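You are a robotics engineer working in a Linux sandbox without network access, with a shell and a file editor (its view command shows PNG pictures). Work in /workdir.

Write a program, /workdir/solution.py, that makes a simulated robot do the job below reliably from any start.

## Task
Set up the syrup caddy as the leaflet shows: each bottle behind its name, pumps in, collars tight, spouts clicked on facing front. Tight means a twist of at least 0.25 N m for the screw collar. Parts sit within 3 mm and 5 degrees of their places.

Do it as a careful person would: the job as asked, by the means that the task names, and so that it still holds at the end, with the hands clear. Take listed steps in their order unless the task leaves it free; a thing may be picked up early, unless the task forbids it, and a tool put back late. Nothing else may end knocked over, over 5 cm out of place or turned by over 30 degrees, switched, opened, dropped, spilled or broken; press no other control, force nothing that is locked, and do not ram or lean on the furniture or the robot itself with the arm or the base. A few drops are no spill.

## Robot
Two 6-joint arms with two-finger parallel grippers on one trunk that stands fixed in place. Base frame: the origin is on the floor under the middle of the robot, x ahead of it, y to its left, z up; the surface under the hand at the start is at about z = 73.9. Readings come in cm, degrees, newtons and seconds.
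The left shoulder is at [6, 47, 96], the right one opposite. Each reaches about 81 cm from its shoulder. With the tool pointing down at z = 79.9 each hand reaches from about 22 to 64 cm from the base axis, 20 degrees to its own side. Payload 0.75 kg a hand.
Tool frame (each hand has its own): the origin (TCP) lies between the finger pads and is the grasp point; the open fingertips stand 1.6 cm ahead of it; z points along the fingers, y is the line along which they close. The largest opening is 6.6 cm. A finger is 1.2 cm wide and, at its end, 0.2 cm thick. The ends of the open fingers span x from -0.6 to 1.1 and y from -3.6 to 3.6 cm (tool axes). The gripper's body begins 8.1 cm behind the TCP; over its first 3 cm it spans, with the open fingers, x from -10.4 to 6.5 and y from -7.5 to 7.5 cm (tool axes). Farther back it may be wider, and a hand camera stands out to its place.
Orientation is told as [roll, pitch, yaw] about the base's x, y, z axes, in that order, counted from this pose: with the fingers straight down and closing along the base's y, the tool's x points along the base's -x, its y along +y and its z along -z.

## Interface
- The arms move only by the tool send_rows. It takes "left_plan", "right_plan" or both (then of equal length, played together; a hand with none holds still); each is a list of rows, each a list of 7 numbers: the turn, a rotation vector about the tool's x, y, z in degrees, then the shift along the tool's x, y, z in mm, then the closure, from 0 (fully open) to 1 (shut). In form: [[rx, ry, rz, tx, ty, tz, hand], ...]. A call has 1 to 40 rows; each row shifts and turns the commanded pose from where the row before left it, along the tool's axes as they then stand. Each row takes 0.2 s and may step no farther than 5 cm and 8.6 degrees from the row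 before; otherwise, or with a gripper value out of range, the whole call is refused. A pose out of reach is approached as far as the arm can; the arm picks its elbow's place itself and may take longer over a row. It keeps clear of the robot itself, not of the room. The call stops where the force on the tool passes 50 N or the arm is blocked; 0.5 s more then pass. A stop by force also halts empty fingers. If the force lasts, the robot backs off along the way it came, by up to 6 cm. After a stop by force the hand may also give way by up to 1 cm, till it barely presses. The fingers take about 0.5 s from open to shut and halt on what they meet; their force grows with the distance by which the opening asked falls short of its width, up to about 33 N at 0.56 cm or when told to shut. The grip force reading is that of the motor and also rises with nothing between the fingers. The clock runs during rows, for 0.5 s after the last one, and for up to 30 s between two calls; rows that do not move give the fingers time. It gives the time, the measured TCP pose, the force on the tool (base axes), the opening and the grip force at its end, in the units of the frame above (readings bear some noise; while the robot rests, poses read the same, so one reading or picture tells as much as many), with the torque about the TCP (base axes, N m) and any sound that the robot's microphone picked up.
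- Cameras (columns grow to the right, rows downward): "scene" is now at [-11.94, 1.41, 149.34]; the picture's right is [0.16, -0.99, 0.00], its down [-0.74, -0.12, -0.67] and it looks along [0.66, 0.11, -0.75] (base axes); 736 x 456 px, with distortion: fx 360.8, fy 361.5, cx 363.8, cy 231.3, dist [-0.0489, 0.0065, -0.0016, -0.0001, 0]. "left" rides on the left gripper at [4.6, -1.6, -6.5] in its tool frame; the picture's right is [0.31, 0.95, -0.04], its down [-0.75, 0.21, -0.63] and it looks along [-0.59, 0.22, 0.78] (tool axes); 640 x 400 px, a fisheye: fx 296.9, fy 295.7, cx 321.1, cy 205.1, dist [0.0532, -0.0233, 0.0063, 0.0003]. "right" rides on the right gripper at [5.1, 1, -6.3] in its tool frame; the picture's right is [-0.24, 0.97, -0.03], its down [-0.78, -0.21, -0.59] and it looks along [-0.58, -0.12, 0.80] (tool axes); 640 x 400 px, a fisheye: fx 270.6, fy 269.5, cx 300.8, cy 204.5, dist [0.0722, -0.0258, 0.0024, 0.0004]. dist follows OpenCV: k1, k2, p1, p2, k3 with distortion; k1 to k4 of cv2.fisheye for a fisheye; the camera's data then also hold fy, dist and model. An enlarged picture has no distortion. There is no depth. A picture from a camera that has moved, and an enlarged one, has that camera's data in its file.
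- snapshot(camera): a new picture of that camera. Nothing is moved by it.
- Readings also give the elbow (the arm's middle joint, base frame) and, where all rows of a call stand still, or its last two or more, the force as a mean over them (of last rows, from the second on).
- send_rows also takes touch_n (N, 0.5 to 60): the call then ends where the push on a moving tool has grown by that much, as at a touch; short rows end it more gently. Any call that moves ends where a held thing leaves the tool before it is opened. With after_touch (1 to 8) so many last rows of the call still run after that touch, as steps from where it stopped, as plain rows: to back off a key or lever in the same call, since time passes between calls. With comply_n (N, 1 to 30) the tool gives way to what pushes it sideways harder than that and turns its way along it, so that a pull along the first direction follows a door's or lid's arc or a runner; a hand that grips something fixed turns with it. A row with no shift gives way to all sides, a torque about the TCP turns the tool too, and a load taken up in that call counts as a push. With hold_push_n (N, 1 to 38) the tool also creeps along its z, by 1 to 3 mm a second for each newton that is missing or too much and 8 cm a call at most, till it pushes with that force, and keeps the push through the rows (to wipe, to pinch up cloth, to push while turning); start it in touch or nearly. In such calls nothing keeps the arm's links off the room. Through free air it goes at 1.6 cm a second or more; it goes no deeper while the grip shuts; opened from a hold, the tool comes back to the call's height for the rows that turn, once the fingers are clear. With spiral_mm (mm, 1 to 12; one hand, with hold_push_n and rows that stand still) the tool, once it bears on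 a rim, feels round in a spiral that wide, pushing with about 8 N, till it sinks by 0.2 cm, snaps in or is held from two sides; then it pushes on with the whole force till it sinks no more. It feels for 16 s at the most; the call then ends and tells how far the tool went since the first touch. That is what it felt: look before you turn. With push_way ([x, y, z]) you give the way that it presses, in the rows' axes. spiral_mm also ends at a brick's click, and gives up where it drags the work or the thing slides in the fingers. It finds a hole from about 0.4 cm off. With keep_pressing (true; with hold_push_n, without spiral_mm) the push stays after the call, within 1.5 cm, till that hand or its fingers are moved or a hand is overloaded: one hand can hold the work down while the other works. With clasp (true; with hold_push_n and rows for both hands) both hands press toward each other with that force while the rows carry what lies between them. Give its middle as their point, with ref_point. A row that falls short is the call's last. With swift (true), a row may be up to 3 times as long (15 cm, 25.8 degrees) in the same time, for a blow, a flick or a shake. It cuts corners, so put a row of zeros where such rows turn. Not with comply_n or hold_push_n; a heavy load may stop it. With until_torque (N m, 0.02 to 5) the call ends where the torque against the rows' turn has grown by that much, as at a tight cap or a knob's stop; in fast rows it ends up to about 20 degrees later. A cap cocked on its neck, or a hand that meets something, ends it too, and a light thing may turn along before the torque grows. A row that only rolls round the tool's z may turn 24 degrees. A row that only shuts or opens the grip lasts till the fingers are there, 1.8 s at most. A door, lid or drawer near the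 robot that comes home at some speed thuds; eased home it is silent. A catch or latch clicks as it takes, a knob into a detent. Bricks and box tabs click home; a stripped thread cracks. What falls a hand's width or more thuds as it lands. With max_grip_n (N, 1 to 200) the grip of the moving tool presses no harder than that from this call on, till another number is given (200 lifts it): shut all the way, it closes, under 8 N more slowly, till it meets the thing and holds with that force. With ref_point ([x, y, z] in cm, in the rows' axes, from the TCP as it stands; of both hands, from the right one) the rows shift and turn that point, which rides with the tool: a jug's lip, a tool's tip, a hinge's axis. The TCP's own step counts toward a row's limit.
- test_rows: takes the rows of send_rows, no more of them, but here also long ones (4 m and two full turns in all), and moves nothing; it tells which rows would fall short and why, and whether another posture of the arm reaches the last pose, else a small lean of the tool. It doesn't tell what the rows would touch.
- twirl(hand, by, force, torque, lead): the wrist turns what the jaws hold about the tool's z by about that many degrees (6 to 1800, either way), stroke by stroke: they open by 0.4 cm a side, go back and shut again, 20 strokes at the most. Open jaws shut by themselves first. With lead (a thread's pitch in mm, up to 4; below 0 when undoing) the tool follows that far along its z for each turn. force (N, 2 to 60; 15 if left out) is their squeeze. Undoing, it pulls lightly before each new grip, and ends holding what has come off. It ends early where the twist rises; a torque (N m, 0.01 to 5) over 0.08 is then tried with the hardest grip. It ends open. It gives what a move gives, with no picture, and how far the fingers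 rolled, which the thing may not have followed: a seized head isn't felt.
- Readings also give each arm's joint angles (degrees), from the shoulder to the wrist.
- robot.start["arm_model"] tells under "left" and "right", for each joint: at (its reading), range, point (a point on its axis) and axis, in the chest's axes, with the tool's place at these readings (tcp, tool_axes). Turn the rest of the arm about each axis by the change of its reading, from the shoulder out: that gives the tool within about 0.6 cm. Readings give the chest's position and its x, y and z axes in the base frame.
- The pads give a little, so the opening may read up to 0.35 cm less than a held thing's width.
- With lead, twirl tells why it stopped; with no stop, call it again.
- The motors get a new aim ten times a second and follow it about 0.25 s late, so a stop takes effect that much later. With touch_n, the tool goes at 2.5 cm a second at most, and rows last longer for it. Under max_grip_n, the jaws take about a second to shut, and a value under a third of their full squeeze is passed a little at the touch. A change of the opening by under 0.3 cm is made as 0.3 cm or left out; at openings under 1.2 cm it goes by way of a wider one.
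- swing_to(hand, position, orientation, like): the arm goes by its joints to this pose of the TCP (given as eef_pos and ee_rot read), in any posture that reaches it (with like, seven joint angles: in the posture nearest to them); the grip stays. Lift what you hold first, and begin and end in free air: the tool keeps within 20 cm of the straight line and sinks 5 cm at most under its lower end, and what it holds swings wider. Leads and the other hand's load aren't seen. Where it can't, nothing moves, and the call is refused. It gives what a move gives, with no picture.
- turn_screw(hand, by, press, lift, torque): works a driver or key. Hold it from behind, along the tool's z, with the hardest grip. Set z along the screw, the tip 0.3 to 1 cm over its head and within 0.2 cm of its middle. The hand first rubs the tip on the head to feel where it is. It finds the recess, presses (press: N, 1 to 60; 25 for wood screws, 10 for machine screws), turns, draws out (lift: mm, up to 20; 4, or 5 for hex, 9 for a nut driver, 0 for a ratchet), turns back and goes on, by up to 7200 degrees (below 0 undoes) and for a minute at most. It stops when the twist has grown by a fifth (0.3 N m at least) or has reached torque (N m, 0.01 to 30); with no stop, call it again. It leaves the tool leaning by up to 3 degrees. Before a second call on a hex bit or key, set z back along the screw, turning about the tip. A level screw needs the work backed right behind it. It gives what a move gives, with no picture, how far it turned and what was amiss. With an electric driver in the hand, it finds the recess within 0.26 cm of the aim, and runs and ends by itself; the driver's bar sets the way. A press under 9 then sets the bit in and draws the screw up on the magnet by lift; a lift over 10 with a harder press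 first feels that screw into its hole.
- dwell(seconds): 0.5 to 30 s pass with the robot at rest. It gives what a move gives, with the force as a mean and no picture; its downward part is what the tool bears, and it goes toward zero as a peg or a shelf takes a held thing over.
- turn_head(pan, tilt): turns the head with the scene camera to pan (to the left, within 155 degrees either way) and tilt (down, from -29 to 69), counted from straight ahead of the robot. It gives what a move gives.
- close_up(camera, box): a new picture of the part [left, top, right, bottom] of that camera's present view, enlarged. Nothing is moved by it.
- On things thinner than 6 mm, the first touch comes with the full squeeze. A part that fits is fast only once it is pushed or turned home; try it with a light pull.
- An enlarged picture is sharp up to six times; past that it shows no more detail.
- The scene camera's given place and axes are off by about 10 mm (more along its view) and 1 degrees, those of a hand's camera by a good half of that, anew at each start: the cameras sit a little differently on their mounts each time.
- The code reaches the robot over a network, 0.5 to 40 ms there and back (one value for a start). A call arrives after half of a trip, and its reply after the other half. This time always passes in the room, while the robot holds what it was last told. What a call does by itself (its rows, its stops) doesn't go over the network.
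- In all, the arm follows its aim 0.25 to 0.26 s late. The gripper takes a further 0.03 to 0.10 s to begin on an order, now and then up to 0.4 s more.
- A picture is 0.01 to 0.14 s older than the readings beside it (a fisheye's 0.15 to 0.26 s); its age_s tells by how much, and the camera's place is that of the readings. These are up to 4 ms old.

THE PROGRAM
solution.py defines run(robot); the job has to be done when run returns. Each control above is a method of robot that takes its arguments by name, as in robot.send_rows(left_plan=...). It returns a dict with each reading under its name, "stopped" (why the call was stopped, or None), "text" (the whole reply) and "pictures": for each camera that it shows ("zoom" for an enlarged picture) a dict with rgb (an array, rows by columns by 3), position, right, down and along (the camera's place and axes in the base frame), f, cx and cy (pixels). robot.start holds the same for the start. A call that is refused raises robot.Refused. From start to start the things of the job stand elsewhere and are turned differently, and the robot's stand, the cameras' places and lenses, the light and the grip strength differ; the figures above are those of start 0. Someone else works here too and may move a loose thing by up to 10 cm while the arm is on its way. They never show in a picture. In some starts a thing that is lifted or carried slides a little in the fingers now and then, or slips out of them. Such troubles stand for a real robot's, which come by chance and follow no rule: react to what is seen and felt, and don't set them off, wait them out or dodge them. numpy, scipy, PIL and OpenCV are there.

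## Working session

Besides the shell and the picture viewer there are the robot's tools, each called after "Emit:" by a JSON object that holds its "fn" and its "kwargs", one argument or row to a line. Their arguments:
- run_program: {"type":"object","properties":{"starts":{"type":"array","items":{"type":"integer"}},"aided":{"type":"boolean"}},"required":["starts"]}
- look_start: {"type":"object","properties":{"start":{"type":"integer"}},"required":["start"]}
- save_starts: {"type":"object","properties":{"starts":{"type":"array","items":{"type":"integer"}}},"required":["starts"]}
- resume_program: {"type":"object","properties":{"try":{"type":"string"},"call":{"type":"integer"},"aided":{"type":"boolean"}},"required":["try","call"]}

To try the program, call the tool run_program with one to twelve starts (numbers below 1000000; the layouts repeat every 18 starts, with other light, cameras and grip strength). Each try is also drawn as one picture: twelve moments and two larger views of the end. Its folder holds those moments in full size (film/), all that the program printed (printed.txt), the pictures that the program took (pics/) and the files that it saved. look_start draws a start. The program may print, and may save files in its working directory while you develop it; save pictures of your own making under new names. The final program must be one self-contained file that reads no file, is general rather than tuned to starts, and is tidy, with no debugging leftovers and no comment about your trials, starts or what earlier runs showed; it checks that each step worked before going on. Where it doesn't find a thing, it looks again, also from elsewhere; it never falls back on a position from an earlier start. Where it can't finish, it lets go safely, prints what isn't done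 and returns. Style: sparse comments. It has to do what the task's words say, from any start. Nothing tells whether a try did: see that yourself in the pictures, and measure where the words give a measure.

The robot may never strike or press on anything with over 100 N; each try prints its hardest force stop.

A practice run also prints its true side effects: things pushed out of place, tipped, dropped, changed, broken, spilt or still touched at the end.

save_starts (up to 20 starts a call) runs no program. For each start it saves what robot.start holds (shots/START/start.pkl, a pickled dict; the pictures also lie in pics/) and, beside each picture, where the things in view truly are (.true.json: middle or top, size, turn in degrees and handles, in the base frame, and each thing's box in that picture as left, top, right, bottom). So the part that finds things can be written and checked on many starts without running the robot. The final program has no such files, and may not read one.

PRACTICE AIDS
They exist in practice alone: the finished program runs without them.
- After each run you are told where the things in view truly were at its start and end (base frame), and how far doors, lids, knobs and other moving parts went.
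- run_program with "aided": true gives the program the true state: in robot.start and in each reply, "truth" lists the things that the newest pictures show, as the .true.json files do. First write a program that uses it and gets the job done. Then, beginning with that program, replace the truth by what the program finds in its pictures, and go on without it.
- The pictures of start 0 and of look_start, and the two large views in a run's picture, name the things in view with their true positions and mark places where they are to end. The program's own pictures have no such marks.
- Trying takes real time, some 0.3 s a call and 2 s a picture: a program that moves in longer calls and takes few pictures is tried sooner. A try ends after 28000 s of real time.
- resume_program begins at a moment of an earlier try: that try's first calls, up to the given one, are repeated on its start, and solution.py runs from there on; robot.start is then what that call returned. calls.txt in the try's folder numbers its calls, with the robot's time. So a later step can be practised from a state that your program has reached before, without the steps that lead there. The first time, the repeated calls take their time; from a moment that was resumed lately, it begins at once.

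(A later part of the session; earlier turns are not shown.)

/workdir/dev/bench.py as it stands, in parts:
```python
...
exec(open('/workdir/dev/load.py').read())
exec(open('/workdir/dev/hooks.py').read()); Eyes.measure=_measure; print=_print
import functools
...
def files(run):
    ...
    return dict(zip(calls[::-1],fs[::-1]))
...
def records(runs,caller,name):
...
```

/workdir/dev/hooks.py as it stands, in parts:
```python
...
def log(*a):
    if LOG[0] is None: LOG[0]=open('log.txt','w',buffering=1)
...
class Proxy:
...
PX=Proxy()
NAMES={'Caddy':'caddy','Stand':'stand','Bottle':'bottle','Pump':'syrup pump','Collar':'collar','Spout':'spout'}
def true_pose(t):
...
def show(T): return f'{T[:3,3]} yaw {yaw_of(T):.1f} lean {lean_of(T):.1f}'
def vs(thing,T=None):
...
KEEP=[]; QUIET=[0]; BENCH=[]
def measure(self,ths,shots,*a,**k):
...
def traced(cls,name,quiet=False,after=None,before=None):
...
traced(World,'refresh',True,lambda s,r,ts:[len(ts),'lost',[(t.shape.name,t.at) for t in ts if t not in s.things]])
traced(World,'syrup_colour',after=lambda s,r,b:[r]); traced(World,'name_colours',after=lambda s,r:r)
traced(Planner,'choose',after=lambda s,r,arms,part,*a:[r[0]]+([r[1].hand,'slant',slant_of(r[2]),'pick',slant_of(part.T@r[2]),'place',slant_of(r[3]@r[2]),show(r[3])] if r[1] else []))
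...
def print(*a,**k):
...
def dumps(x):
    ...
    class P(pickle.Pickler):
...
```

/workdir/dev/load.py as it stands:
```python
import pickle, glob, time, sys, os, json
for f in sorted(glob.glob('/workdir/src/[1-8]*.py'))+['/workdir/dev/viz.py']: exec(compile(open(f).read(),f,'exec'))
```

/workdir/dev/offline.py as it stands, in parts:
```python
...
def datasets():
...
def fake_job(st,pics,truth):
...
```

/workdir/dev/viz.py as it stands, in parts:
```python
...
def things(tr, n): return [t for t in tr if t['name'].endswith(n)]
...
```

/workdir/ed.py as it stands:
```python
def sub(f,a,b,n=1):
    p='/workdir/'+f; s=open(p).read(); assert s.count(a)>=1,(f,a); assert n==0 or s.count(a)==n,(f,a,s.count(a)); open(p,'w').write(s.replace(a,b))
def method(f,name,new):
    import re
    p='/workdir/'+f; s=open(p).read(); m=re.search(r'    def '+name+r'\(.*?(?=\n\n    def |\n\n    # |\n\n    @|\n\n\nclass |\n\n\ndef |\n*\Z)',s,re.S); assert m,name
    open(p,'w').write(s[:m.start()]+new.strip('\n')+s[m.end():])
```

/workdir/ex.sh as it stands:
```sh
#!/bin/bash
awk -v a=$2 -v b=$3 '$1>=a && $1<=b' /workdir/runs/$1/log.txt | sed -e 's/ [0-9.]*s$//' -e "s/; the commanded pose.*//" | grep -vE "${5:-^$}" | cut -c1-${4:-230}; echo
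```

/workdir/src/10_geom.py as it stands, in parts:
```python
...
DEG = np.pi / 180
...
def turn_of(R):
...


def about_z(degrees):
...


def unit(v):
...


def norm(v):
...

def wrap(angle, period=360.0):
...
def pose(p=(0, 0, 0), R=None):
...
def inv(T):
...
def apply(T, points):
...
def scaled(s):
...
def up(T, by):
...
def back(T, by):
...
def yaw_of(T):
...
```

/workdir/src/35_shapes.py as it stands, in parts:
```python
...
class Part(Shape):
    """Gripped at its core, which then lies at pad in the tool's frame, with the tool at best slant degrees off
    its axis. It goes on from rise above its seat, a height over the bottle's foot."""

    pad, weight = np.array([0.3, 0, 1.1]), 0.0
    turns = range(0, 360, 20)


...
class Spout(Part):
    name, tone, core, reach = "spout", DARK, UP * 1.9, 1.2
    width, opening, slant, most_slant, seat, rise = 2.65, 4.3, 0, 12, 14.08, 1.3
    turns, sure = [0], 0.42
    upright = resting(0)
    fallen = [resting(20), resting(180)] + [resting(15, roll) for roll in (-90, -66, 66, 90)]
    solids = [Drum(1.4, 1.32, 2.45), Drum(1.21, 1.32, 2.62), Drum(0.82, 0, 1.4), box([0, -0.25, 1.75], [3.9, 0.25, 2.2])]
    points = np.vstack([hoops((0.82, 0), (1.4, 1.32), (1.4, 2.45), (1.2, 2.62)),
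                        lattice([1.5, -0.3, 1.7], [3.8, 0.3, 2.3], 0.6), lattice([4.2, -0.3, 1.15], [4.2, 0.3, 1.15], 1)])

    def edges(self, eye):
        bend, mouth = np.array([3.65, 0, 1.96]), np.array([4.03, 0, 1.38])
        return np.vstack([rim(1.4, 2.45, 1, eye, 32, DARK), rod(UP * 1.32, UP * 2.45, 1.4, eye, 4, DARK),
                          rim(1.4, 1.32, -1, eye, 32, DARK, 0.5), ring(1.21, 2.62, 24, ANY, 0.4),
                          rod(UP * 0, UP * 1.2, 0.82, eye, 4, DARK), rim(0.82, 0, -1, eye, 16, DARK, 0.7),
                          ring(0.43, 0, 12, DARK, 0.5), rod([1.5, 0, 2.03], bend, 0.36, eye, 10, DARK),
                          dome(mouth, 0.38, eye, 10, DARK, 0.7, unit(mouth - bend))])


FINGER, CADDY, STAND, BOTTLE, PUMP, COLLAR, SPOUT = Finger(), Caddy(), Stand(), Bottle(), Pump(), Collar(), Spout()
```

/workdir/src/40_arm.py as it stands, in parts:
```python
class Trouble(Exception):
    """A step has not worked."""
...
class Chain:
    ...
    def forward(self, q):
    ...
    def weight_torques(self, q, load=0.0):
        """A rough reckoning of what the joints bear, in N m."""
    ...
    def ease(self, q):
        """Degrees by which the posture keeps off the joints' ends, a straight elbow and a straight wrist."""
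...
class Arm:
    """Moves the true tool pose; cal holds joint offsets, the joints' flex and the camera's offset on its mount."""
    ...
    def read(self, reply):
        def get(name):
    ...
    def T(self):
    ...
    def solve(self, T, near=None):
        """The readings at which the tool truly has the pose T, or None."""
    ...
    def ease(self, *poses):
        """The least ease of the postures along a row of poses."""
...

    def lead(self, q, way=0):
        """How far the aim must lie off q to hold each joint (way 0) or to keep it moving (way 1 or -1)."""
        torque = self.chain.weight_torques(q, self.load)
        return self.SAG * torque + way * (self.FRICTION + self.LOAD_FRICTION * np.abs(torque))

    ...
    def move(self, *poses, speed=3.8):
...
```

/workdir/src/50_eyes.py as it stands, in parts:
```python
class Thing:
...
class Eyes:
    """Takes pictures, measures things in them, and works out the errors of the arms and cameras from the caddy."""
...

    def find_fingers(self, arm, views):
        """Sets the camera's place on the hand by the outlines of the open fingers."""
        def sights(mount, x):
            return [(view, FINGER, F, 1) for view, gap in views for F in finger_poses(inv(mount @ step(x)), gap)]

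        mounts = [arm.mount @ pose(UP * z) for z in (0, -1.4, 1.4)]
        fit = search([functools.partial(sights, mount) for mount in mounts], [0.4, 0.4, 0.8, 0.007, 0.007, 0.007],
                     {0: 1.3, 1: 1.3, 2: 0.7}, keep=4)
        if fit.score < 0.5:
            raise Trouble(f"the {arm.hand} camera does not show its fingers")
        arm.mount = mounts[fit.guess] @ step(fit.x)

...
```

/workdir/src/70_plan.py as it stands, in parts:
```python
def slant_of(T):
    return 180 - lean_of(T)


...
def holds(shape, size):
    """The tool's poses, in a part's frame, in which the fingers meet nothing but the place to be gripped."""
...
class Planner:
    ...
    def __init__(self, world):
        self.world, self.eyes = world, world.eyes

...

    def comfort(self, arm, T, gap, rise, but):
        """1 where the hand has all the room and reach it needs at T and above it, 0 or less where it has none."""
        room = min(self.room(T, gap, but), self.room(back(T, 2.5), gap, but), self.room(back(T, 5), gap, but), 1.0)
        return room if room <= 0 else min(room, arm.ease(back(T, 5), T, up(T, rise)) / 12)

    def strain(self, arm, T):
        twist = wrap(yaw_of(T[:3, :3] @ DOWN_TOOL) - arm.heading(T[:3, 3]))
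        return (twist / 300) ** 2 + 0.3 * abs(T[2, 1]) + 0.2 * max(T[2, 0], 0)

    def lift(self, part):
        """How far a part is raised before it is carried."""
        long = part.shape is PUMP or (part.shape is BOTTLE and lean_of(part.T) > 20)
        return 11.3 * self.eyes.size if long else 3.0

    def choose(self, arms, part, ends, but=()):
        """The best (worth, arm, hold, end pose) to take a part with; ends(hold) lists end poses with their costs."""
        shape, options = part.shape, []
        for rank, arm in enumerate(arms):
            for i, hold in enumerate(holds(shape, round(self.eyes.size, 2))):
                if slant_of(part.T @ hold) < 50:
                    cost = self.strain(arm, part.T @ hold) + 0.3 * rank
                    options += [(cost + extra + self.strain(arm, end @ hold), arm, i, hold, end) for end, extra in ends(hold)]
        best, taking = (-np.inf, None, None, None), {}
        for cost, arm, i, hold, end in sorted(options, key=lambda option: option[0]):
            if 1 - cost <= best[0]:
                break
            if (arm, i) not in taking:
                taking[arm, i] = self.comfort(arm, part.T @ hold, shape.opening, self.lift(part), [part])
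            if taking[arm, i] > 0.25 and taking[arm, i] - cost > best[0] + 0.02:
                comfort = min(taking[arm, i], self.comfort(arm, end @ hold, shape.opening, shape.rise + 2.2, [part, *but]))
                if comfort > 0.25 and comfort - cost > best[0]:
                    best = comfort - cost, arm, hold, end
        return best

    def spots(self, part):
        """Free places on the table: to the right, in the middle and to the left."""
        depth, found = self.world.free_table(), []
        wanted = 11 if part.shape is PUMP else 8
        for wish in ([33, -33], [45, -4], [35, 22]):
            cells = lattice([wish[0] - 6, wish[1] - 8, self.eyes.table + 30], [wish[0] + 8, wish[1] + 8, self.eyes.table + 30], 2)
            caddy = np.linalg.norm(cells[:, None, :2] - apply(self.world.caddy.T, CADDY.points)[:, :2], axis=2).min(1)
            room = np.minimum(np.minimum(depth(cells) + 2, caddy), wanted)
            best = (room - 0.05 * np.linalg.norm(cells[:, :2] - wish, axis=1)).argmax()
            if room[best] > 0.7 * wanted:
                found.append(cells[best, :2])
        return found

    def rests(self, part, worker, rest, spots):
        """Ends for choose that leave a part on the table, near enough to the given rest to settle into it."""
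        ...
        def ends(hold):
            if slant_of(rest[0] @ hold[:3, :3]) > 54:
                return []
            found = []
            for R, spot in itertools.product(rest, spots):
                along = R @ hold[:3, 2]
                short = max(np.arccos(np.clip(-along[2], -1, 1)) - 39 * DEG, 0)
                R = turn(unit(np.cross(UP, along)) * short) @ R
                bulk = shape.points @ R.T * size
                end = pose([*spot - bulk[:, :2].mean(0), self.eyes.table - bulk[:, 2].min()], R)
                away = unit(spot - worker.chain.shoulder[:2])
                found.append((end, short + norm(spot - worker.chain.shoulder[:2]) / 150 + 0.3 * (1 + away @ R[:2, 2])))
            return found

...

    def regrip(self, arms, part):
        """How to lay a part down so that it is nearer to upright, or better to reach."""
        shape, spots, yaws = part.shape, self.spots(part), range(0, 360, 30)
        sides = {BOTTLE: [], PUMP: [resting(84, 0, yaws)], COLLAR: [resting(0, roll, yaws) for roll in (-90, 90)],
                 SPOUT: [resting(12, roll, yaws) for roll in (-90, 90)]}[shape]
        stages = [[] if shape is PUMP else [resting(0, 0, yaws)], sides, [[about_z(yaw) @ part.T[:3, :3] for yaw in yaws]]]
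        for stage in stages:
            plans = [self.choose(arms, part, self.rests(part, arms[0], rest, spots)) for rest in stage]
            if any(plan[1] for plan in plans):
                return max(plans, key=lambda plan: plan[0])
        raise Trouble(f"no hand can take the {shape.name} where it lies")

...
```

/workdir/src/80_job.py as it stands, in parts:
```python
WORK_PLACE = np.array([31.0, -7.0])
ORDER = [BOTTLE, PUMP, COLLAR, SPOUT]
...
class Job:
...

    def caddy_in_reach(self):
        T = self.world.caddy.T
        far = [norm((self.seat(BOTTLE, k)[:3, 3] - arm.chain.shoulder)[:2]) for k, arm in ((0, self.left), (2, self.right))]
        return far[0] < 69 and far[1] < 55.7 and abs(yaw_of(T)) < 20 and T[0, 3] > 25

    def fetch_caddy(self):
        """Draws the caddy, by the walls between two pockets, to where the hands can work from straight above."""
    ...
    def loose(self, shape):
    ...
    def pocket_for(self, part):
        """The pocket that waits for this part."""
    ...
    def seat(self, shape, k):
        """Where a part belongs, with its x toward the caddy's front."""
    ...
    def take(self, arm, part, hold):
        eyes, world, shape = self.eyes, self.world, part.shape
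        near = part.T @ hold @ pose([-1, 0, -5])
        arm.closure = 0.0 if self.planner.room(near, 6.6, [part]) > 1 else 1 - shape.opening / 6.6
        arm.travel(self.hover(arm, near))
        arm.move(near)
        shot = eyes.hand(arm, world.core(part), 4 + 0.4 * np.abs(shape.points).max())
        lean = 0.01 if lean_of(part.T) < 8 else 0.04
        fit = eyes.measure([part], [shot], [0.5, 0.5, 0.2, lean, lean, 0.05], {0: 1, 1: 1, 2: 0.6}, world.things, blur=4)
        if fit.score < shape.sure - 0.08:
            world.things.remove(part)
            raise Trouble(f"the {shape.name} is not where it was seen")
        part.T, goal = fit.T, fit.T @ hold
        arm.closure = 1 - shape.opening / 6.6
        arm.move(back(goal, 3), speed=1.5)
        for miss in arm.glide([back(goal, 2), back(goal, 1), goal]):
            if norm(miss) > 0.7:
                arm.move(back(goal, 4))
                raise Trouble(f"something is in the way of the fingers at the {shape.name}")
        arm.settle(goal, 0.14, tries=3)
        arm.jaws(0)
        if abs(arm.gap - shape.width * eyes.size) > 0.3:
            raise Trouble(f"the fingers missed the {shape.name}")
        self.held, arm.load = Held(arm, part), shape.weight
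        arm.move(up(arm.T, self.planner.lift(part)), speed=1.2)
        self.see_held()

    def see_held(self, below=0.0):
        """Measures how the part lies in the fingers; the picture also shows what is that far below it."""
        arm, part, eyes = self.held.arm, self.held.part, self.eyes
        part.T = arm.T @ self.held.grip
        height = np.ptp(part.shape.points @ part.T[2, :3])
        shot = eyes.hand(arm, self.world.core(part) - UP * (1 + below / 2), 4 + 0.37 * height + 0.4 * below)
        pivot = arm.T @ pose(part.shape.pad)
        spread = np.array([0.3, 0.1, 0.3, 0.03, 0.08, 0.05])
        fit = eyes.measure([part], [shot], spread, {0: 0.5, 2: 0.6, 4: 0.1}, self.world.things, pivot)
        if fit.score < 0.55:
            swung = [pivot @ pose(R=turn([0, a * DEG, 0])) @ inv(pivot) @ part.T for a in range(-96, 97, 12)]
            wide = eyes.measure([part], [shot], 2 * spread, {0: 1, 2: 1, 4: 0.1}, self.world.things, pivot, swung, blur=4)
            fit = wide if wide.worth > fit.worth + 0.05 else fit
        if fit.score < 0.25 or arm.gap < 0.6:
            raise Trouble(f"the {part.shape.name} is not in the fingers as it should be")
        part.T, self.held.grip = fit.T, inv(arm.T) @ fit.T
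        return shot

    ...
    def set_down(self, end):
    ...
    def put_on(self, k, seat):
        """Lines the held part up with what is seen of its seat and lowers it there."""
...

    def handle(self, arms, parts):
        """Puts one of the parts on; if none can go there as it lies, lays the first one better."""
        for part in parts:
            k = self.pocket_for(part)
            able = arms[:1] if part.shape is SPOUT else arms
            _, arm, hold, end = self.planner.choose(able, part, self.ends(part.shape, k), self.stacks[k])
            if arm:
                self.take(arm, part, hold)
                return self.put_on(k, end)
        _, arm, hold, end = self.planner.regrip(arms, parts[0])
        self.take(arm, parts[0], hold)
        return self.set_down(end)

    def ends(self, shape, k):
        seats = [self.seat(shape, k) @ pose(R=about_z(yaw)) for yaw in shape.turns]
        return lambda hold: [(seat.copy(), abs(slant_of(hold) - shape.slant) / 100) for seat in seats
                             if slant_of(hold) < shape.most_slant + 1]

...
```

Emit:
{"fn": "run_program", "kwargs": {
  "starts": [0],
  "aided": true
}}

```text
start 0: the program ran to its end; ended at 10 s after 10 calls; force stops 0; side effects: none; picture: runs/026_start0/film.png
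truly, at the start (base frame, cm): syrup caddy middle [51.6, -4.4, 76.5], turned -90.0 degrees; melon syrup bottle middle [49.7, 23.1, 80.9], turned -85.0 degrees; syrup pump middle [60.3, -24.0, 82.4], turned 9.0 degrees; rose syrup bottle middle [52.0, 15.7, 80.9], turned 84.0 degrees; syrup pump middle [61.4, -30.4, 82.4], turned -93.0 degrees; palm sugar syrup bottle middle [49.8, 31.8, 80.9], turned 54.0 degrees; syrup pump middle [62.4, -36.7, 82.4], turned -59.0 degrees; screw collar middle [55.1, -26.0, 75.6], turned -57.0 degrees; pump spout middle [47.2, -27.7, 76.1], turned -94.0 degrees; screw collar middle [55.2, -32.9, 75.6], turned 162.0 degrees; pump spout middle [47.6, -31.8, 76.1], turned 105.0 degrees; screw collar middle [56.9, -38.8, 75.6], turned 49.0 degrees; pump spout middle [47.1, -39.8, 76.1], turned 30.0 degrees; pump stand middle [54.4, -31.5, 79.8], turned -80.0 degrees; bottle board middle [51.5, 23.9, 74.5], turned -78.0 degrees
truly, at the end (base frame, cm): syrup caddy middle [51.6, -4.4, 76.5], turned -90.0 degrees; melon syrup bottle middle [49.7, 23.1, 80.9], turned -85.0 degrees; syrup pump middle [60.3, -24.0, 82.4], turned 9.0 degrees; rose syrup bottle middle [52.0, 15.7, 80.9], turned 84.0 degrees; syrup pump middle [61.4, -30.4, 82.4], turned -93.0 degrees; palm sugar syrup bottle middle [49.8, 31.8, 80.9], turned 54.0 degrees; syrup pump middle [62.4, -36.7, 82.4], turned -59.0 degrees; screw collar middle [55.1, -26.0, 75.6], turned -57.0 degrees; pump spout middle [47.2, -27.7, 76.1], turned -94.0 degrees; screw collar middle [55.2, -32.9, 75.6], turned 162.0 degrees; pump spout middle [47.6, -31.8, 76.1], turned 105.0 degrees; screw collar middle [56.9, -38.8, 75.6], turned 49.0 degrees; pump spout middle [47.1, -39.8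, 76.1], turned 30.0 degrees; napkin middle [47.8, 49.6, 75.8], its own corners [[48.1, 47.8, 73.9], [52.5, 40.6, 74.9], [50.2, 38.9, 73.9], [36.7, 57.6, 73.9]], 31% lying open
```

```bash
cd /workdir && cut -c1-520 runs/026_start0/log.txt
```

```text
4 (29, -34, 77) 28 36 None None
4 (29, -34, 77) 28 20 None None
4 (34, -34, 77) 28 36 None None
4 (34, -34, 77) 28 45 None None
4 (31, -15, 88) 0 35 [72. 6. 118. -43. 52. 98.] ({'stopped': None, 'text': 'every row is in reach', 'every row is in reach': ''}, 0.07956409454345703)
4 (31, -15, 88) 52 45 None None
4 (31, -7, 88) -20 45 [80. 30. 87. -45. 78. 116.] ({'stopped': None, 'text': 'every row is in reach', 'every row is in reach': ''}, 0.0772256851196289)
4 (22, -7, 77) 0 0 [68. 27. 99. 0. 53. 68.] ({'stopped': None, 'text': 'every row is in reach', 'every row is in reach': ''}, 0.06881022453308105)
4 (22, -7, 77) 180 0 [ 68. 27. 99. -0. 53. -112.] ({'stopped': None, 'text': 'every row is in reach', 'every row is in reach': ''}, 0.0672767162322998)
4 (19, -25, 77) 0 0 [59. 2. 140. 0. 38. 59.] ({'stopped': None, 'text': "right hand would fall short: row 7, 8 (row 7: the arm would meet the robot's body; short by 1.1 cm and 0.0 degrees; no clear posture reaches the last pose from here; it does with the tool turned by [0.0, 30.0, 0.0] degrees about the base axes)", 'right hand would fall short': "row 7, 8 (row 7: the arm would meet the robot's body; short by 1.1 cm and 0.0 degrees; no clear posture reaches the last pose from here; it does with the tool turned by 
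4 (19, -25, 77) 180 0 [ 59. 2. 140. -0. 38. -121.] ({'stopped': None, 'text': "right hand would fall short: row 7, 8 (row 7: the arm would meet the robot's body; short by 0.4 cm and 0.0 degrees; no clear posture reaches the last pose from here; it does with the tool turned by [-21.0, 21.0, 0.0] degrees about the base axes)", 'right hand would fall short': "row 7, 8 (row 7: the arm would meet the robot's body; short by 0.4 cm and 0.0 degrees; no clear posture reaches the last pose from here; it does with the tool tu
4 END real 6.59 cpu 0.57
```

View /workdir/runs/023_start109/film.png

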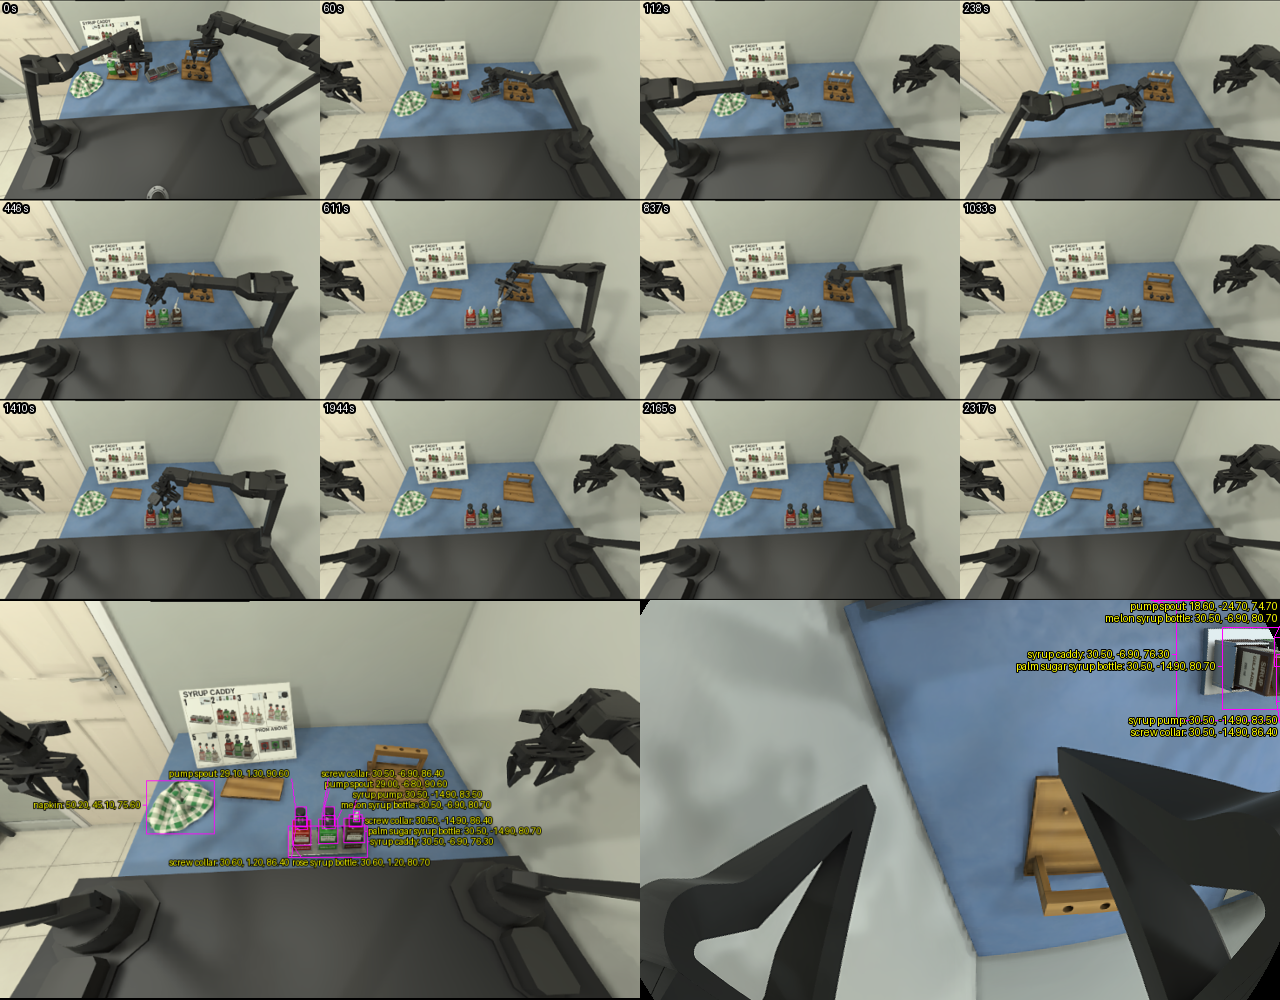

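```bash
cd /workdir && ./ex.sh 023_start109 700 900 190 'refresh|settle|glide|jaws|colour|press|caddy_shift|TAKE|route|CHECK|put_on|PUT_ON|seated|scan|ADD_P' | head -60
```

```text
704 see see_held spout 1 [704] sc 0.59 seen 0.55 x [-0.08 0.05 0.01] [-0.1 0.1 0.3] [47.58 -41.71 77.5 ] yaw -1.7 lean 0.8 | true [47.55 -41.85 77.5 ] yaw -2 tilt 0
705 PRINT FORCED SLIP spout [35.76 -9.61 91.59] yaw 135.8 lean 0.2
709 PRINT now [([50.9, -30.5, 75.9], 0), ([48.2, -36.1, 75.9], 0), ([37.5, -9.6, 75.0], 180)]
709 PRINT add_part: the held thing left the tool
723 confirm spout False [52.73 48.55 73.77] yaw -128.8 lean 4.0 | true [36.59 -8.34 73.7 ] yaw -54 tilt 180 723
724 confirm spout False [52.77 48.63 74.1 ] yaw -131.4 lean 22.0 | true [36.59 -8.34 73.7 ] yaw -54 tilt 180 724
727 choose 0.94 right slant 0.0 pick 1.3 place 0.0 [30.51 1.26 89.33] yaw 179.7 lean 0.0
731 see take spout 1 [731] sc 0.74 seen 1.00 x [-0.23 0.07 0.12] [-0.2 -0. -0.5] [47.42 -37.37 74.49] yaw 64.1 lean 1.1 | true [47.52 -37.49 74.5 ] yaw 64 tilt 0
738 see see_held spout 1 [738] sc 0.64 seen 0.54 x [-0.05 0.05 -0.02] [0.4 0.4 0.3] [47.74 -37.31 77.52] yaw 63.7 lean 0.9 | true [47.82 -37.49 77.5 ] yaw 64 tilt 0
740 see see_held spout 1 [740] sc 0.68 seen 0.54 x [0. 0. -0.01] [0.1 -0.2 -0. ] [30.49 1.23 92.69] yaw 179.7 lean 0.3 | true [30.55 1.17 92.6 ] yaw 179 tilt 1
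746 lower True [0.05 0.07 0.13] [0.1 1.3 0.7]
748 send_rows {'heard': 'snap'}
760 confirm spout False [57.46 49.06 73.77] yaw -142.8 lean 7.4 | true [30.65 1.27 89.2 ] yaw 179 tilt 0 760
764 confirm spout False [52.23 49.67 74.4 ] yaw -130.3 lean 64.2 | true [30.65 1.27 89.2 ] yaw 179 tilt 0 764
765 confirm spout False [52.83 48.66 73.64] yaw -128.5 lean 4.1 | true [30.65 1.27 89.2 ] yaw 179 tilt 0 765
766 confirm spout False [52.29 40.99 74.95] yaw -81.4 lean 71.5 | true [30.65 1.27 89.2 ] yaw 179 tilt 0 766
767 confirm spout False [52.38 41.12 74.78] yaw -88.7 lean 68.4 | true [30.65 1.27 89.2 ] yaw 179 tilt 0 767
769 choose 0.83 right slant 0.0 pick 2.82 place 0.0 [30.45 -6.8 89.33] yaw 179.7 lean 0.0
773 see take spout 1 [773] sc 0.68 seen 1.00 x [-0.2 0.01 0.09] [-0.1 -0.2 -0.2] [49.25 -29.75 74.52] yaw -21.7 lean 2.6 | true [49.46 -29.92 74.5 ] yaw -22 tilt 0
780 see see_held spout 1 [780] sc 0.66 seen 0.57 x [0. 0.1 -0.01] [-1.4 -1. -0.2] [49.5 -29.77 77.46] yaw -21.4 lean 0.9 | true [49.56 -29.92 77.4 ] yaw -22 tilt 0
782 see see_held spout 1 [782] sc 0.68 seen 0.56 x [0.01 0. -0.02] [-0.2 -0. -0.5] [30.52 -6.74 92.39] yaw -179.9 lean 0.1 | true [30.55 -6.8 92.3 ] yaw -180 tilt 1
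788 lower True [0.02 0.02 0.1 ] [-1.2 -4.1 2.2]
789 send_rows {'heard': 'snap'}
801 confirm spout False [57.45 49.05 73.78] yaw -142.3 lean 8.3 | true [30.65 1.27 89.2 ] yaw 179 tilt 0 801
805 confirm spout False [53.39 48.93 76.45] yaw -168.0 lean 176.3 | true [30.65 1.27 89.2 ] yaw 179 tilt 0 805
806 confirm spout False [52.82 48.66 73.64] yaw -128.5 lean 4.1 | true [30.65 1.27 89.2 ] yaw 179 tilt 0 806
807 confirm spout False [52.27 40.98 74.96] yaw -81.0 lean 71.6 | true [30.65 1.27 89.2 ] yaw 179 tilt 0 807
808 SEARCH_BY_HAND
812 confirm spout True [38.36 -10.8 73.19] yaw 126.8 lean 2.3 | true [36.59 -8.34 73.7 ] yaw -54 tilt 180 812
814 choose 0.06 right slant 12.0 pick 9.98 place 12.0 [30.33 -14.87 89.33] yaw 179.7 lean 0.0
818 see take spout 1 [818] sc 0.64 seen 1.00 x [0.07 0.12 -0.48] [0.1 -0. -0.4] [38.43 -10.69 72.71] yaw 126.4 lean 2.3 | true [36.59 -8.34 73.7 ] yaw -54 tilt 180
825 see see_held spout 1 [825] sc 0.53 seen 0.87 x [0.04 -0.09 0.04] [-0.1 -0.2 0.7] [38.38 -10.77 75.63] yaw 125.8 lean 2.5 | true [36.61 -8.43 76.6 ] yaw -55 tilt 180
825 see see_held spout 1 [825] sc 0.52 seen 0.87 x [0.04 -0.09 0.04] [-0.1 -0.2 0.7] [38.38 -10.78 75.63] yaw 125.8 lean 2.5 | true [36.61 -8.43 76.6 ] yaw -55 tilt 180
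827 see see_held spout 1 [827] sc 0.43 seen 0.87 x [-0.06 -0. 0.07] [0.2 -0.6 -0.2] [30.4 -14.84 92.33] yaw 179.9 lean 0.8 | true [27.35 -14.87 93.3 ] yaw -1 tilt 178
827 see see_held spout 1 [827] sc 0.44 seen 0.89 x [0.09 0.02 -0.07] [0.5 -8.6 0.1] [30.18 -14.95 92.5 ] yaw 179.6 lean 3.2 | true [27.35 -14.87 93.3 ] yaw -1 tilt 178
833 lower True [0.13 -0. -0.04] [-0.9 -1.3 4.6]
841 send_rows {'heard': 'thud'}
852 confirm spout False [57.52 49.05 73.74] yaw -142.8 lean 8.5 | true [30.65 1.27 89.2 ] yaw 179 tilt 0 852
856 confirm spout False [53.38 48.91 76.44] yaw -173.1 lean 176.8 | true [30.65 1.27 89.2 ] yaw 179 tilt 0 856
857 confirm spout False [52.84 48.65 73.64] yaw -128.6 lean 4.3 | true [30.65 1.27 89.2 ] yaw 179 tilt 0 857
858 SEARCH_BY_HAND
871 confirm spout False [20.42 -23.66 74.49] yaw -119.1 lean 66.1 | true [19.87 -23.81 72.2 ] yaw -145 tilt 66 871
872 confirm spout False [20.42 -23.66 74.49] yaw -119.7 lean 66.5 | true [19.87 -23.81 72.2 ] yaw -145 tilt 66 872
876 confirm spout False [20.32 -23.77 74.46] yaw -127.3 lean 65.9 | true [19.87 -23.81 72.2 ] yaw -145 tilt 66 876
886 PRINT add_part: no spout is to be seen
892 confirm spout False [57.46 49.06 73.77] yaw -142.7 lean 7.5 | true [30.65 1.27 89.2 ] yaw 179 tilt 0 892
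896 confirm spout False [57.45 49.05 73.78] yaw -142.4 lean 7.4 | true [30.65 1.27 89.2 ] yaw 179 tilt 0 896
897 confirm spout False [52.05 49.53 74.6 ] yaw -130.3 lean 63.9 | true [30.65 1.27 89.2 ] yaw 179 tilt 0 897
898 SEARCH_BY_HAND
```

```bash
cd /workdir && cat > t.py <<'E'
from ed import *
F='src/40_arm.py'
sub(F,'''    def lead(self, q, way=0):''','''    def burden(self, T, load):
        """What the shoulder bears in a pose that is within reach, in N m."""
        return self.chain.weight_torques(self.solve(T), load)[1]

    def allowed(self, *poses):
        """Asks the robot whether the arm keeps clear of its body on the way through poses that are within reach."""
        first, *later = [self.solve(T) for T in poses]
        frames = [self.chain.forward(q + self.lead(q)) for q in [*np.linspace(self.q, first, 7), *later]]
        moves = [inv(a) @ b for a, b in zip(frames, frames[1:])]
        rows = [np.r_[turn_of(move[:3, :3]) / DEG, 10 * move[:3, 3], 0].tolist() for move in moves]
        return "robot's body" not in self.robot.test_rows(**{self.hand + "_plan": rows})["text"]

    def lead(self, q, way=0):''')
F='src/70_plan.py'
method(F,'comfort','''
    def comfort(self, arm, T, gap, rise, but):
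        """1 where the hand has all the room and reach it needs at T and above it, 0 or less where it has none."""
        room = min(self.room(T, gap, but), self.room(back(T, 2.5), gap, but), self.room(back(T, 5), gap, but), 1.0)
        return room if room <= 0 else min(room, *(arm.ease(P) / 12 for P in self.round_about(T, rise)))

    def round_about(self, T, rise):
        return T @ pose([-1, 0, -5.5]), T, up(T, rise)
''')
method(F,'choose','''
    def choose(self, arms, part, ends, but=()):
        """The best (worth, arm, hold, end pose) to take a part with; ends(hold) lists end poses with their costs."""
        shape, options, lift = part.shape, [], self.lift(part)
        for rank, arm in enumerate(arms):
            for i, hold in enumerate(holds(shape, round(self.eyes.size, 2))):
                if slant_of(part.T @ hold) < 50:
                    cost = self.strain(arm, part.T @ hold) + 0.3 * rank + self.grudge(part.T @ hold)
                    options += [(cost + extra + self.strain(arm, end @ hold), arm, i, hold, end) for end, extra in ends(hold)]
        best, taking = (-np.inf, None, None, None), {}
        for cost, arm, i, hold, end in sorted(options, key=lambda option: option[0]):
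            if 1 - cost <= best[0]:
                break
            if (arm, i) not in taking:
                taking[arm, i] = self.comfort(arm, part.T @ hold, shape.opening, lift, [part])
            if taking[arm, i] < 0.25 or taking[arm, i] - cost < best[0] + 0.02:
                continue
            comfort = min(taking[arm, i], self.comfort(arm, end @ hold, shape.opening, shape.rise + 2.2, [part, *but]))
            if comfort < 0.25 or comfort - cost < best[0] + 0.02 or arm.burden(end @ hold, shape.weight) > MOST_BURDEN:
                continue
            if not arm.allowed(*self.round_about(part.T @ hold, lift)):
                taking[arm, i] = 0
            elif arm.allowed(*self.round_about(end @ hold, shape.rise)):
                best = comfort - cost, arm, hold, end
        return best
''')
sub(F,'''    def lift(self, part):''','''    def grudge(self, T):
        """The cost of a grip that is much like those that have failed."""
        return 0.25 * sum(norm((T - F)[:3, 3]) < 2 and norm(turn_of(T[:3, :3] @ F[:3, :3].T)) < 25 * DEG for F in self.failed)

    def lift(self, part):''')
sub(F,"self.world, self.eyes = world, world.eyes","self.world, self.eyes, self.failed = world, world.eyes, []")
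sub(F,"def slant_of(T):","MOST_BURDEN = 10.6\n\n\ndef slant_of(T):")
F='src/80_job.py'
sub(F,'''        return lambda hold: [(seat.copy(), abs(slant_of(hold) - shape.slant) / 100) for seat in seats
                             if slant_of(hold) < shape.most_slant + 1]''','''        return lambda hold: [(seat.copy(), abs(slant_of(hold) - shape.slant) / 100) for seat in seats
                             if slant_of(hold) < shape.most_slant + 1 and hold[0, 0] >= shape.facing]''')
F='src/35_shapes.py'
sub(F,'''its axis. It goes on from rise above its seat, a height over the bottle's foot."""''','''its axis; facing is the least share of its x that has to point to the hand camera's side.
    It goes on from rise above its seat, a height over the bottle's foot."""''')
sub(F,"pad, weight = np.array([0.3, 0, 1.1]), 0.0","pad, weight, facing = np.array([0.3, 0, 1.1]), 0.0, -1.0")
sub(F,"turns, sure = [0], 0.42","turns, sure, facing = [0], 0.42, 0.73")
E
python t.py; cat > t4.py <<'E'
exec(open('dev/offline.py').read())
np.set_printoptions(precision=1,suppress=True)
Arm.allowed=lambda s,*a:True
rng=np.random.default_rng(0)
for st,pics,truth in datasets():
    job=fake_job(st,pics,truth); W,P,E=job.world,job.planner,job.eyes
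    W.caddy.T=pose([31,-8,E.table]); W.things=[t for t in W.things if t.shape in(CADDY,STAND,SPOUT)]
    for part in job.loose(SPOUT):
        out=[]; T0=part.T
        for yaw in range(0,360,30):
            part.T=pose(part.at,about_z(yaw)); v,arm,hold,end=P.choose([job.right],part,job.ends(SPOUT,2)); out.append(f'{v:.1f}/{slant_of(hold):.0f}' if arm else 'NONE')
        part.T=T0; print(st,round(E.size,2),apply(inv(W.stand.T),part.at),*out)
E
python t4.py
```

```text
0 1.07 [-8.4  0.6  0.7] 0.7/0 0.8/0 0.9/0 0.9/0 1.0/0 1.0/0 1.0/0 1.0/0 0.9/0 0.9/0 0.9/0 0.8/0
0 1.07 [-9.2 -5.5  0.7] 0.7/0 0.8/0 0.9/0 1.0/0 1.0/0 1.0/0 1.0/0 1.0/0 0.9/0 0.9/0 0.8/0 0.8/0
0 1.07 [-5.   4.6  0.7] 0.7/0 0.8/0 0.9/0 0.9/0 0.9/0 0.9/12 0.9/12 1.0/0 0.9/0 0.9/0 0.9/0 0.8/0
1 1.04 [-8.5 -2.2  0.6] 0.6/0 0.8/0 0.9/0 1.0/0 0.9/0 0.9/0 1.0/0 1.0/0 0.9/0 0.9/0 0.8/0 0.8/0
1 1.04 [-8.2  5.7  0.7] 0.7/0 0.8/0 0.9/0 0.9/0 1.0/0 1.0/0 1.0/0 1.0/0 0.9/0 0.9/0 0.9/0 0.8/0
1 1.04 [-7.6 -6.5  0.5] 0.6/0 0.8/0 0.9/0 1.0/0 0.9/0 0.9/0 0.9/12 1.0/0 0.9/0 0.9/0 0.8/0 0.8/0
2 1.06 [-8.7  5.1  0.7] 0.7/0 0.8/0 0.9/0 0.9/0 1.0/0 1.0/0 1.0/0 1.0/0 0.9/0 0.9/0 0.9/0 0.8/0
2 1.06 [-8.3 -0.9  0.7] 0.7/0 0.8/0 0.9/0 1.0/0 1.0/0 1.0/0 1.0/0 1.0/0 0.9/0 0.9/0 0.8/0 0.8/0
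2 1.06 [-7.9 -8.8  0.6] 0.8/0 0.9/0 0.9/0 1.0/0 1.0/0 1.0/0 1.0/0 1.0/0 0.9/0 0.9/0 0.8/0 0.8/0
3 1.07 [-7.7  6.5  0.7] 0.6/0 0.8/0 0.9/0 0.9/0 0.9/0 0.9/0 1.0/0 1.0/0 0.9/0 0.9/0 0.9/0 0.8/0
3 1.07 [-6.4 -5.8  0.6] 0.8/0 0.8/0 0.9/0 1.0/0 1.0/0 0.9/0 0.9/12 1.0/0 0.9/0 0.9/0 0.8/0 0.8/0
3 1.07 [-8.3  2.   0.6] 0.6/0 0.8/0 0.9/0 0.9/0 0.9/0 0.9/0 1.0/0 1.0/0 0.9/0 0.9/0 0.9/0 0.8/0
4 1.04 [-6.3 -0.4  0.6] 0.7/0 0.8/0 0.9/0 0.9/0 1.0/0 0.9/0 0.9/0 1.0/0 0.9/0 0.9/0 0.9/0 0.8/0
4 1.04 [-7.   6.5  0.6] 0.7/0 0.8/0 0.9/0 0.9/0 1.0/0 0.9/0 0.9/0 1.0/0 0.9/0 0.9/0 0.9/0 0.8/0
4 1.04 [-7.3 -5.4  0.5] 0.7/0 0.8/0 0.9/0 1.0/0 1.0/0 0.9/0 0.9/0 1.0/0 0.9/0 0.9/0 0.8/0 0.8/0
5 0.95 [-6.7 -1.4  0.6] 0.7/0 0.8/0 0.9/0 0.9/0 0.9/0 0.9/0 1.0/0 1.0/0 0.9/0 0.9/0 0.8/0 0.8/0
5 0.95 [-6.1 -6.1  0.6] 0.8/0 0.9/0 0.9/0 1.0/0 0.9/0 0.9/0 0.9/12 1.0/0 0.9/0 0.9/0 0.8/0 0.8/0
5 0.95 [-6.6  5.3  0.6] 0.7/0 0.8/0 0.9/0 0.9/0 0.9/0 0.9/12 1.0/0 1.0/0 0.9/0 0.9/0 0.9/0 0.8/0
7 1.0 [-7.  -5.3  0.7] 0.7/0 0.8/0 0.9/0 0.9/0 0.9/0 0.9/0 1.0/0 1.0/0 0.9/0 0.9/0 0.8/0 0.8/0
7 1.0 [-8.3  1.8  0.7] 0.3/0 0.8/0 0.9/0 0.9/0 0.9/0 0.8/0 1.0/0 1.0/0 0.9/0 0.9/0 0.9/0 0.8/0
7 1.0 [-7.4  6.   0.6] 0.4/12 0.8/0 0.9/0 0.9/0 0.9/0 0.8/0 1.0/0 1.0/0 0.9/0 0.9/0 0.9/0 0.8/0
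9 1.07 [-7.7 -0.9  0.7] 0.8/0 0.8/0 0.9/0 1.0/0 1.0/0 1.0/0 1.0/0 1.0/0 0.9/0 0.9/0 0.8/0 0.8/0
9 1.07 [-8.8  6.7  0.7] 0.7/0 0.8/0 0.9/0 0.9/0 1.0/0 1.0/0 1.0/0 1.0/0 0.9/0 0.9/0 0.9/0 0.8/0
9 1.07 [-8.5 -6.1  0.7] 0.8/0 0.9/0 0.9/0 1.0/0 1.0/0 1.0/0 1.0/0 1.0/0 0.9/0 0.9/0 0.8/0 0.8/0
```

```bash
cd /workdir && cat > t.py <<'E'
from ed import *
F='src/50_eyes.py'
sub(F,'''    def find_fingers(self''','''    def locate(self, part, shot, spread, reach, screens, pivot=None, **options):
        """Measures one part; a spout's thin nozzle is also sought to either side."""
        fit = self.measure([part], [shot], spread, reach, screens, pivot, **options)
        turned = [Thing(SPOUT, fit.T @ pose(R=about_z(yaw))) for yaw in range(-30, 31, 3) if part.shape is SPOUT]
        others = [self.measure([thing], [shot], spread, None, screens, pivot) for thing in turned]
        return max([fit] + [f for f in others if f.seen > fit.seen - 0.05 and f.score > fit.score + 0.03], key=lambda f: f.worth)

    def find_fingers(self''')
F='src/70_plan.py'
sub(F,"([33, -33], [45, -4], [35, 22])","([37, -29], [43, 0], [37, 20])")
sub(F,'''                away = unit(spot - worker.chain.shoulder[:2])
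                found.append((end, short + norm(spot - worker.chain.shoulder[:2]) / 150 + 0.3 * (1 + away @ R[:2, 2])))''','''                away = spot - worker.chain.shoulder[:2]
                far = max(norm(away) - 60, 0) / 10 + max(42 - norm(away), 0) / 40
                found.append((end, short + far + 0.3 * (1 + unit(away) @ R[:2, 2])))''')
sub(F,"def regrip(self, arms, part):","def regrip(self, arms, part, worker):")
sub(F,"nearer to upright, or better to reach.","nearer to upright, or better to reach for the worker.")
sub(F,"self.rests(part, arms[0], rest, spots)","self.rests(part, worker, rest, spots)")
sub(F,'''        raise Trouble(f"no hand can take the {shape.name} where it lies")''','''        return NO_PLAN''')
sub(F,"MOST_BURDEN = 10.6\n","MOST_BURDEN = 10.6\nNO_PLAN = (-np.inf, None, None, None)\n")
sub(F,"best, taking = (-np.inf, None, None, None), {}","best, taking = NO_PLAN, {}")
F='src/80_job.py'
sub(F,"[31.0, -7.0]","[31.0, -8.0]")
method(F,'caddy_in_reach','''
    def caddy_in_reach(self):
        T = self.world.caddy.T
        far = norm((self.seat(BOTTLE, 2)[:3, 3] - self.right.chain.shoulder)[:2])
        return far < 55.5 and abs(yaw_of(T)) < 20 and T[0, 3] > 25 and T[1, 3] > -16
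''')
method(F,'handle','''
    def handle(self, arms, parts):
        """Puts one of the parts on, or lays it better if it cannot go there as it lies."""
        for part in parts:
            k = self.pocket_for(part)
            able = [self.right] if part.shape is SPOUT else arms
            _, arm, hold, end = self.planner.choose(able, part, self.ends(part.shape, k), self.stacks[k])
            if arm:
                self.take(arm, part, hold)
                return self.put_on(k, end)
            _, arm, hold, end = self.planner.regrip(arms, part, self.right)
            if arm:
                self.take(arm, part, hold)
                return self.set_down(end)
        raise Trouble(f"no hand can take the {part.shape.name} where it lies")
''')
sub(F,"fit = eyes.measure([part], [shot], [0.5, 0.5, 0.2, lean, lean, 0.05]","fit = eyes.locate(part, shot, [0.5, 0.5, 0.2, lean, lean, 0.05]")
sub(F,"fit = eyes.measure([part], [shot], spread, {0: 0.5","fit = eyes.locate(part, shot, spread, {0: 0.5")
sub(F,'''        near = part.T @ hold @ pose([-1, 0, -5])
''','''        near = part.T @ hold @ pose([-1, 0, -5])
        self.planner.failed.append(part.T @ hold)
''')
sub(F,'''speed=1.2)
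        self.see_held()
''','''speed=1.2)
        self.see_held()
        self.planner.failed.pop()
''')
sub('dev/hooks.py',"traced(World,'syrup_colour'","""_locate=Eyes.locate
def locate(self,part,shot,spread,reach,screens,*a,**k):
    QUIET[0]+=1
    try: f=_locate(self,part,shot,spread,reach,screens,*a,**k)
    finally: QUIET[0]-=1
    if not QUIET[0]:
        log('  see',sys._getframe(1).f_code.co_name,part.shape.name,1,[shot.n],f'sc {f.score:.2f} seen {f.seen:.2f} x',f.x[:3],(f.x[3:]/DEG).round(1),vs(part,f.T))
        KEEP.append((shot.n,[(type(part.shape).__name__,shot.back@f.T@scaled(self.size),1)]+[('Finger',shot.back@F,0) for F in shot.fingers]))
        if PX.truth: BENCH.append(dumps((sys._getframe(1).f_code.co_name,self.size,[part],[shot],(spread,reach,screens,*a),k,[t for t in things(PX.truth,NAMES.get(type(part.shape).__name__,'?')) if 'size' in t])))
    return f
Eyes.locate=locate
traced(World,'syrup_colour'""")
sub('dev/bench.py',"Eyes.measure=_measure;","Eyes.measure=_measure; Eyes.locate=_locate;")
E
python t.py; cat > t3.py <<'E'
exec(open('/workdir/dev/bench.py').read())
for c in ('take','see_held'):
    X=[]
    for run,e,ths,shots,a,k,truth in records(['020','023'],c,'spout'):
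        if len(a)>4: continue
        t0=time.time(); f=e.locate(ths[0],shots[0],*a,**k); t=min(truth,key=lambda t:norm(true_pose(t)[:3,3]-f.T[:3,3]))
        if f.seen<0.7: continue
        X.append([f.score,f.seen,wrap(yaw_of(f.T)-yaw_of(true_pose(t))),time.time()-t0])
        if abs(X[-1][2])>2 or f.score<0.56: print('  ',run,shots[0].n,np.array(X[-1]),t['tilt'])
    X=np.array(X); print(c,len(X),'min',X[:,0].min().round(2),'med',np.median(X,0),'mad',np.median(abs(X-np.median(X,0)),0))
E
python t3.py
```

```text
   020_start12 580 [  0.7    1.   -81.91   0.43] 0
   020_start13 622 [  0.06   1.   -28.58   0.41] 0
   023_start107 760 [ 0.34  1.   11.46  0.5 ] 20
   023_start107 833 [ 0.49  1.   13.34  0.4 ] 0
   023_start109 818 [   0.64    1.   -179.63    0.49] 180
take 45 min 0.06 med [0.72 1.   0.12 0.41] mad [0.03 0.   0.44 0.02]
   020_start12 672 [0.54 0.78 0.89 0.41] 1
   020_start13 671 [0.52 0.73 0.85 0.38] 1
   023_start107 841 [ 0.38  0.82 12.6   0.37] 0
   023_start107 843 [ 0.43  0.83 11.89  0.47] 1
   023_start109 825 [   0.53    0.87 -179.2     0.5 ] 180
   023_start109 827 [   0.43    0.87 -179.1     0.49] 178
see_held 42 min 0.38 med [0.66 0.85 0.24 0.41] mad [0.03 0.01 0.59 0.05]
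```

```bash
cd /workdir && cat > t4.py <<'E'
exec(open('/workdir/dev/bench.py').read())
for run,e,ths,shots,a,k,truth in records(['023'],'take','spout'):
    if (run,shots[0].n) not in (('023_start107',833),('023_start107',760)): continue
    f=e.measure(ths,shots,*a,**k); print(show(f.T),f.score,files(run)[shots[0].n])
    for yaw in range(-18,-5,3):
        g=e.measure([Thing(SPOUT,f.T@pose(R=about_z(yaw)))],shots,a[0],None,a[2]); print(yaw,show(g.T),round(g.score,2),round(g.seen,2))
E
python t4.py
```

```text
[ 41.82 -16.65  74.17] yaw 92.5 lean 16.2 0.336419736794944 /workdir/runs/023_start107/pics/817_zoom.png
-18 [ 41.83 -16.64  74.18] yaw 73.3 lean 15.8 0.33 0.76
-15 [ 41.84 -16.71  74.18] yaw 81.7 lean 17.7 0.53 0.64
-12 [ 41.83 -16.65  74.21] yaw 81.8 lean 16.5 0.52 0.65
-9 [ 41.83 -16.64  74.2 ] yaw 82.0 lean 16.2 0.52 0.65
-6 [ 41.81 -16.67  74.21] yaw 89.2 lean 16.9 0.4 0.62
[ 51.4  -33.46  74.58] yaw 81.3 lean 1.7 0.4912687156704523 /workdir/runs/023_start107/pics/891_zoom.png
-18 [ 51.4  -33.45  74.6 ] yaw 63.0 lean 1.5 0.53 0.76
-15 [ 51.4  -33.45  74.62] yaw 67.3 lean 1.5 0.79 0.71
-12 [ 51.4  -33.45  74.61] yaw 67.4 lean 1.5 0.79 0.71
-9 [ 51.4  -33.44  74.62] yaw 74.8 lean 1.6 0.58 0.65
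-6 [ 51.4  -33.44  74.63] yaw 76.4 lean 1.6 0.58 0.65
```

```bash
cd /workdir && cat > t.py <<'E'
from ed import *
F='src/50_eyes.py'
sub(F,'''        fit = self.measure([part], [shot], spread, reach, screens, pivot, **options)
''','''        screens = [thing for thing in screens if thing is not part]
        fit = self.measure([part], [shot], spread, reach, screens, pivot, **options)
''')
E
python t.py; python t3.py; python dev/ov.py 020_start12 2 0.6 580 672r
```

```text
   020_start12 580 [  0.7    1.   -81.91   0.43] 0
   020_start13 622 [  0.06   1.   -28.58   0.41] 0
   023_start107 760 [0.5  1.   0.79 0.48] 20
   023_start109 818 [   0.64    1.   -179.63    0.52] 180
take 45 min 0.06 med [0.72 1.   0.09 0.41] mad [0.03 0.   0.45 0.02]
   020_start12 672 [0.54 0.78 0.89 0.56] 1
   020_start13 671 [0.52 0.73 0.85 0.57] 1
   023_start109 825 [   0.53    0.87 -179.2     0.58] 180
   023_start109 827 [   0.43    0.87 -179.1     0.59] 178
see_held 42 min 0.43 med [0.66 0.85 0.14 0.53] mad [0.03 0.01 0.51 0.06]
```

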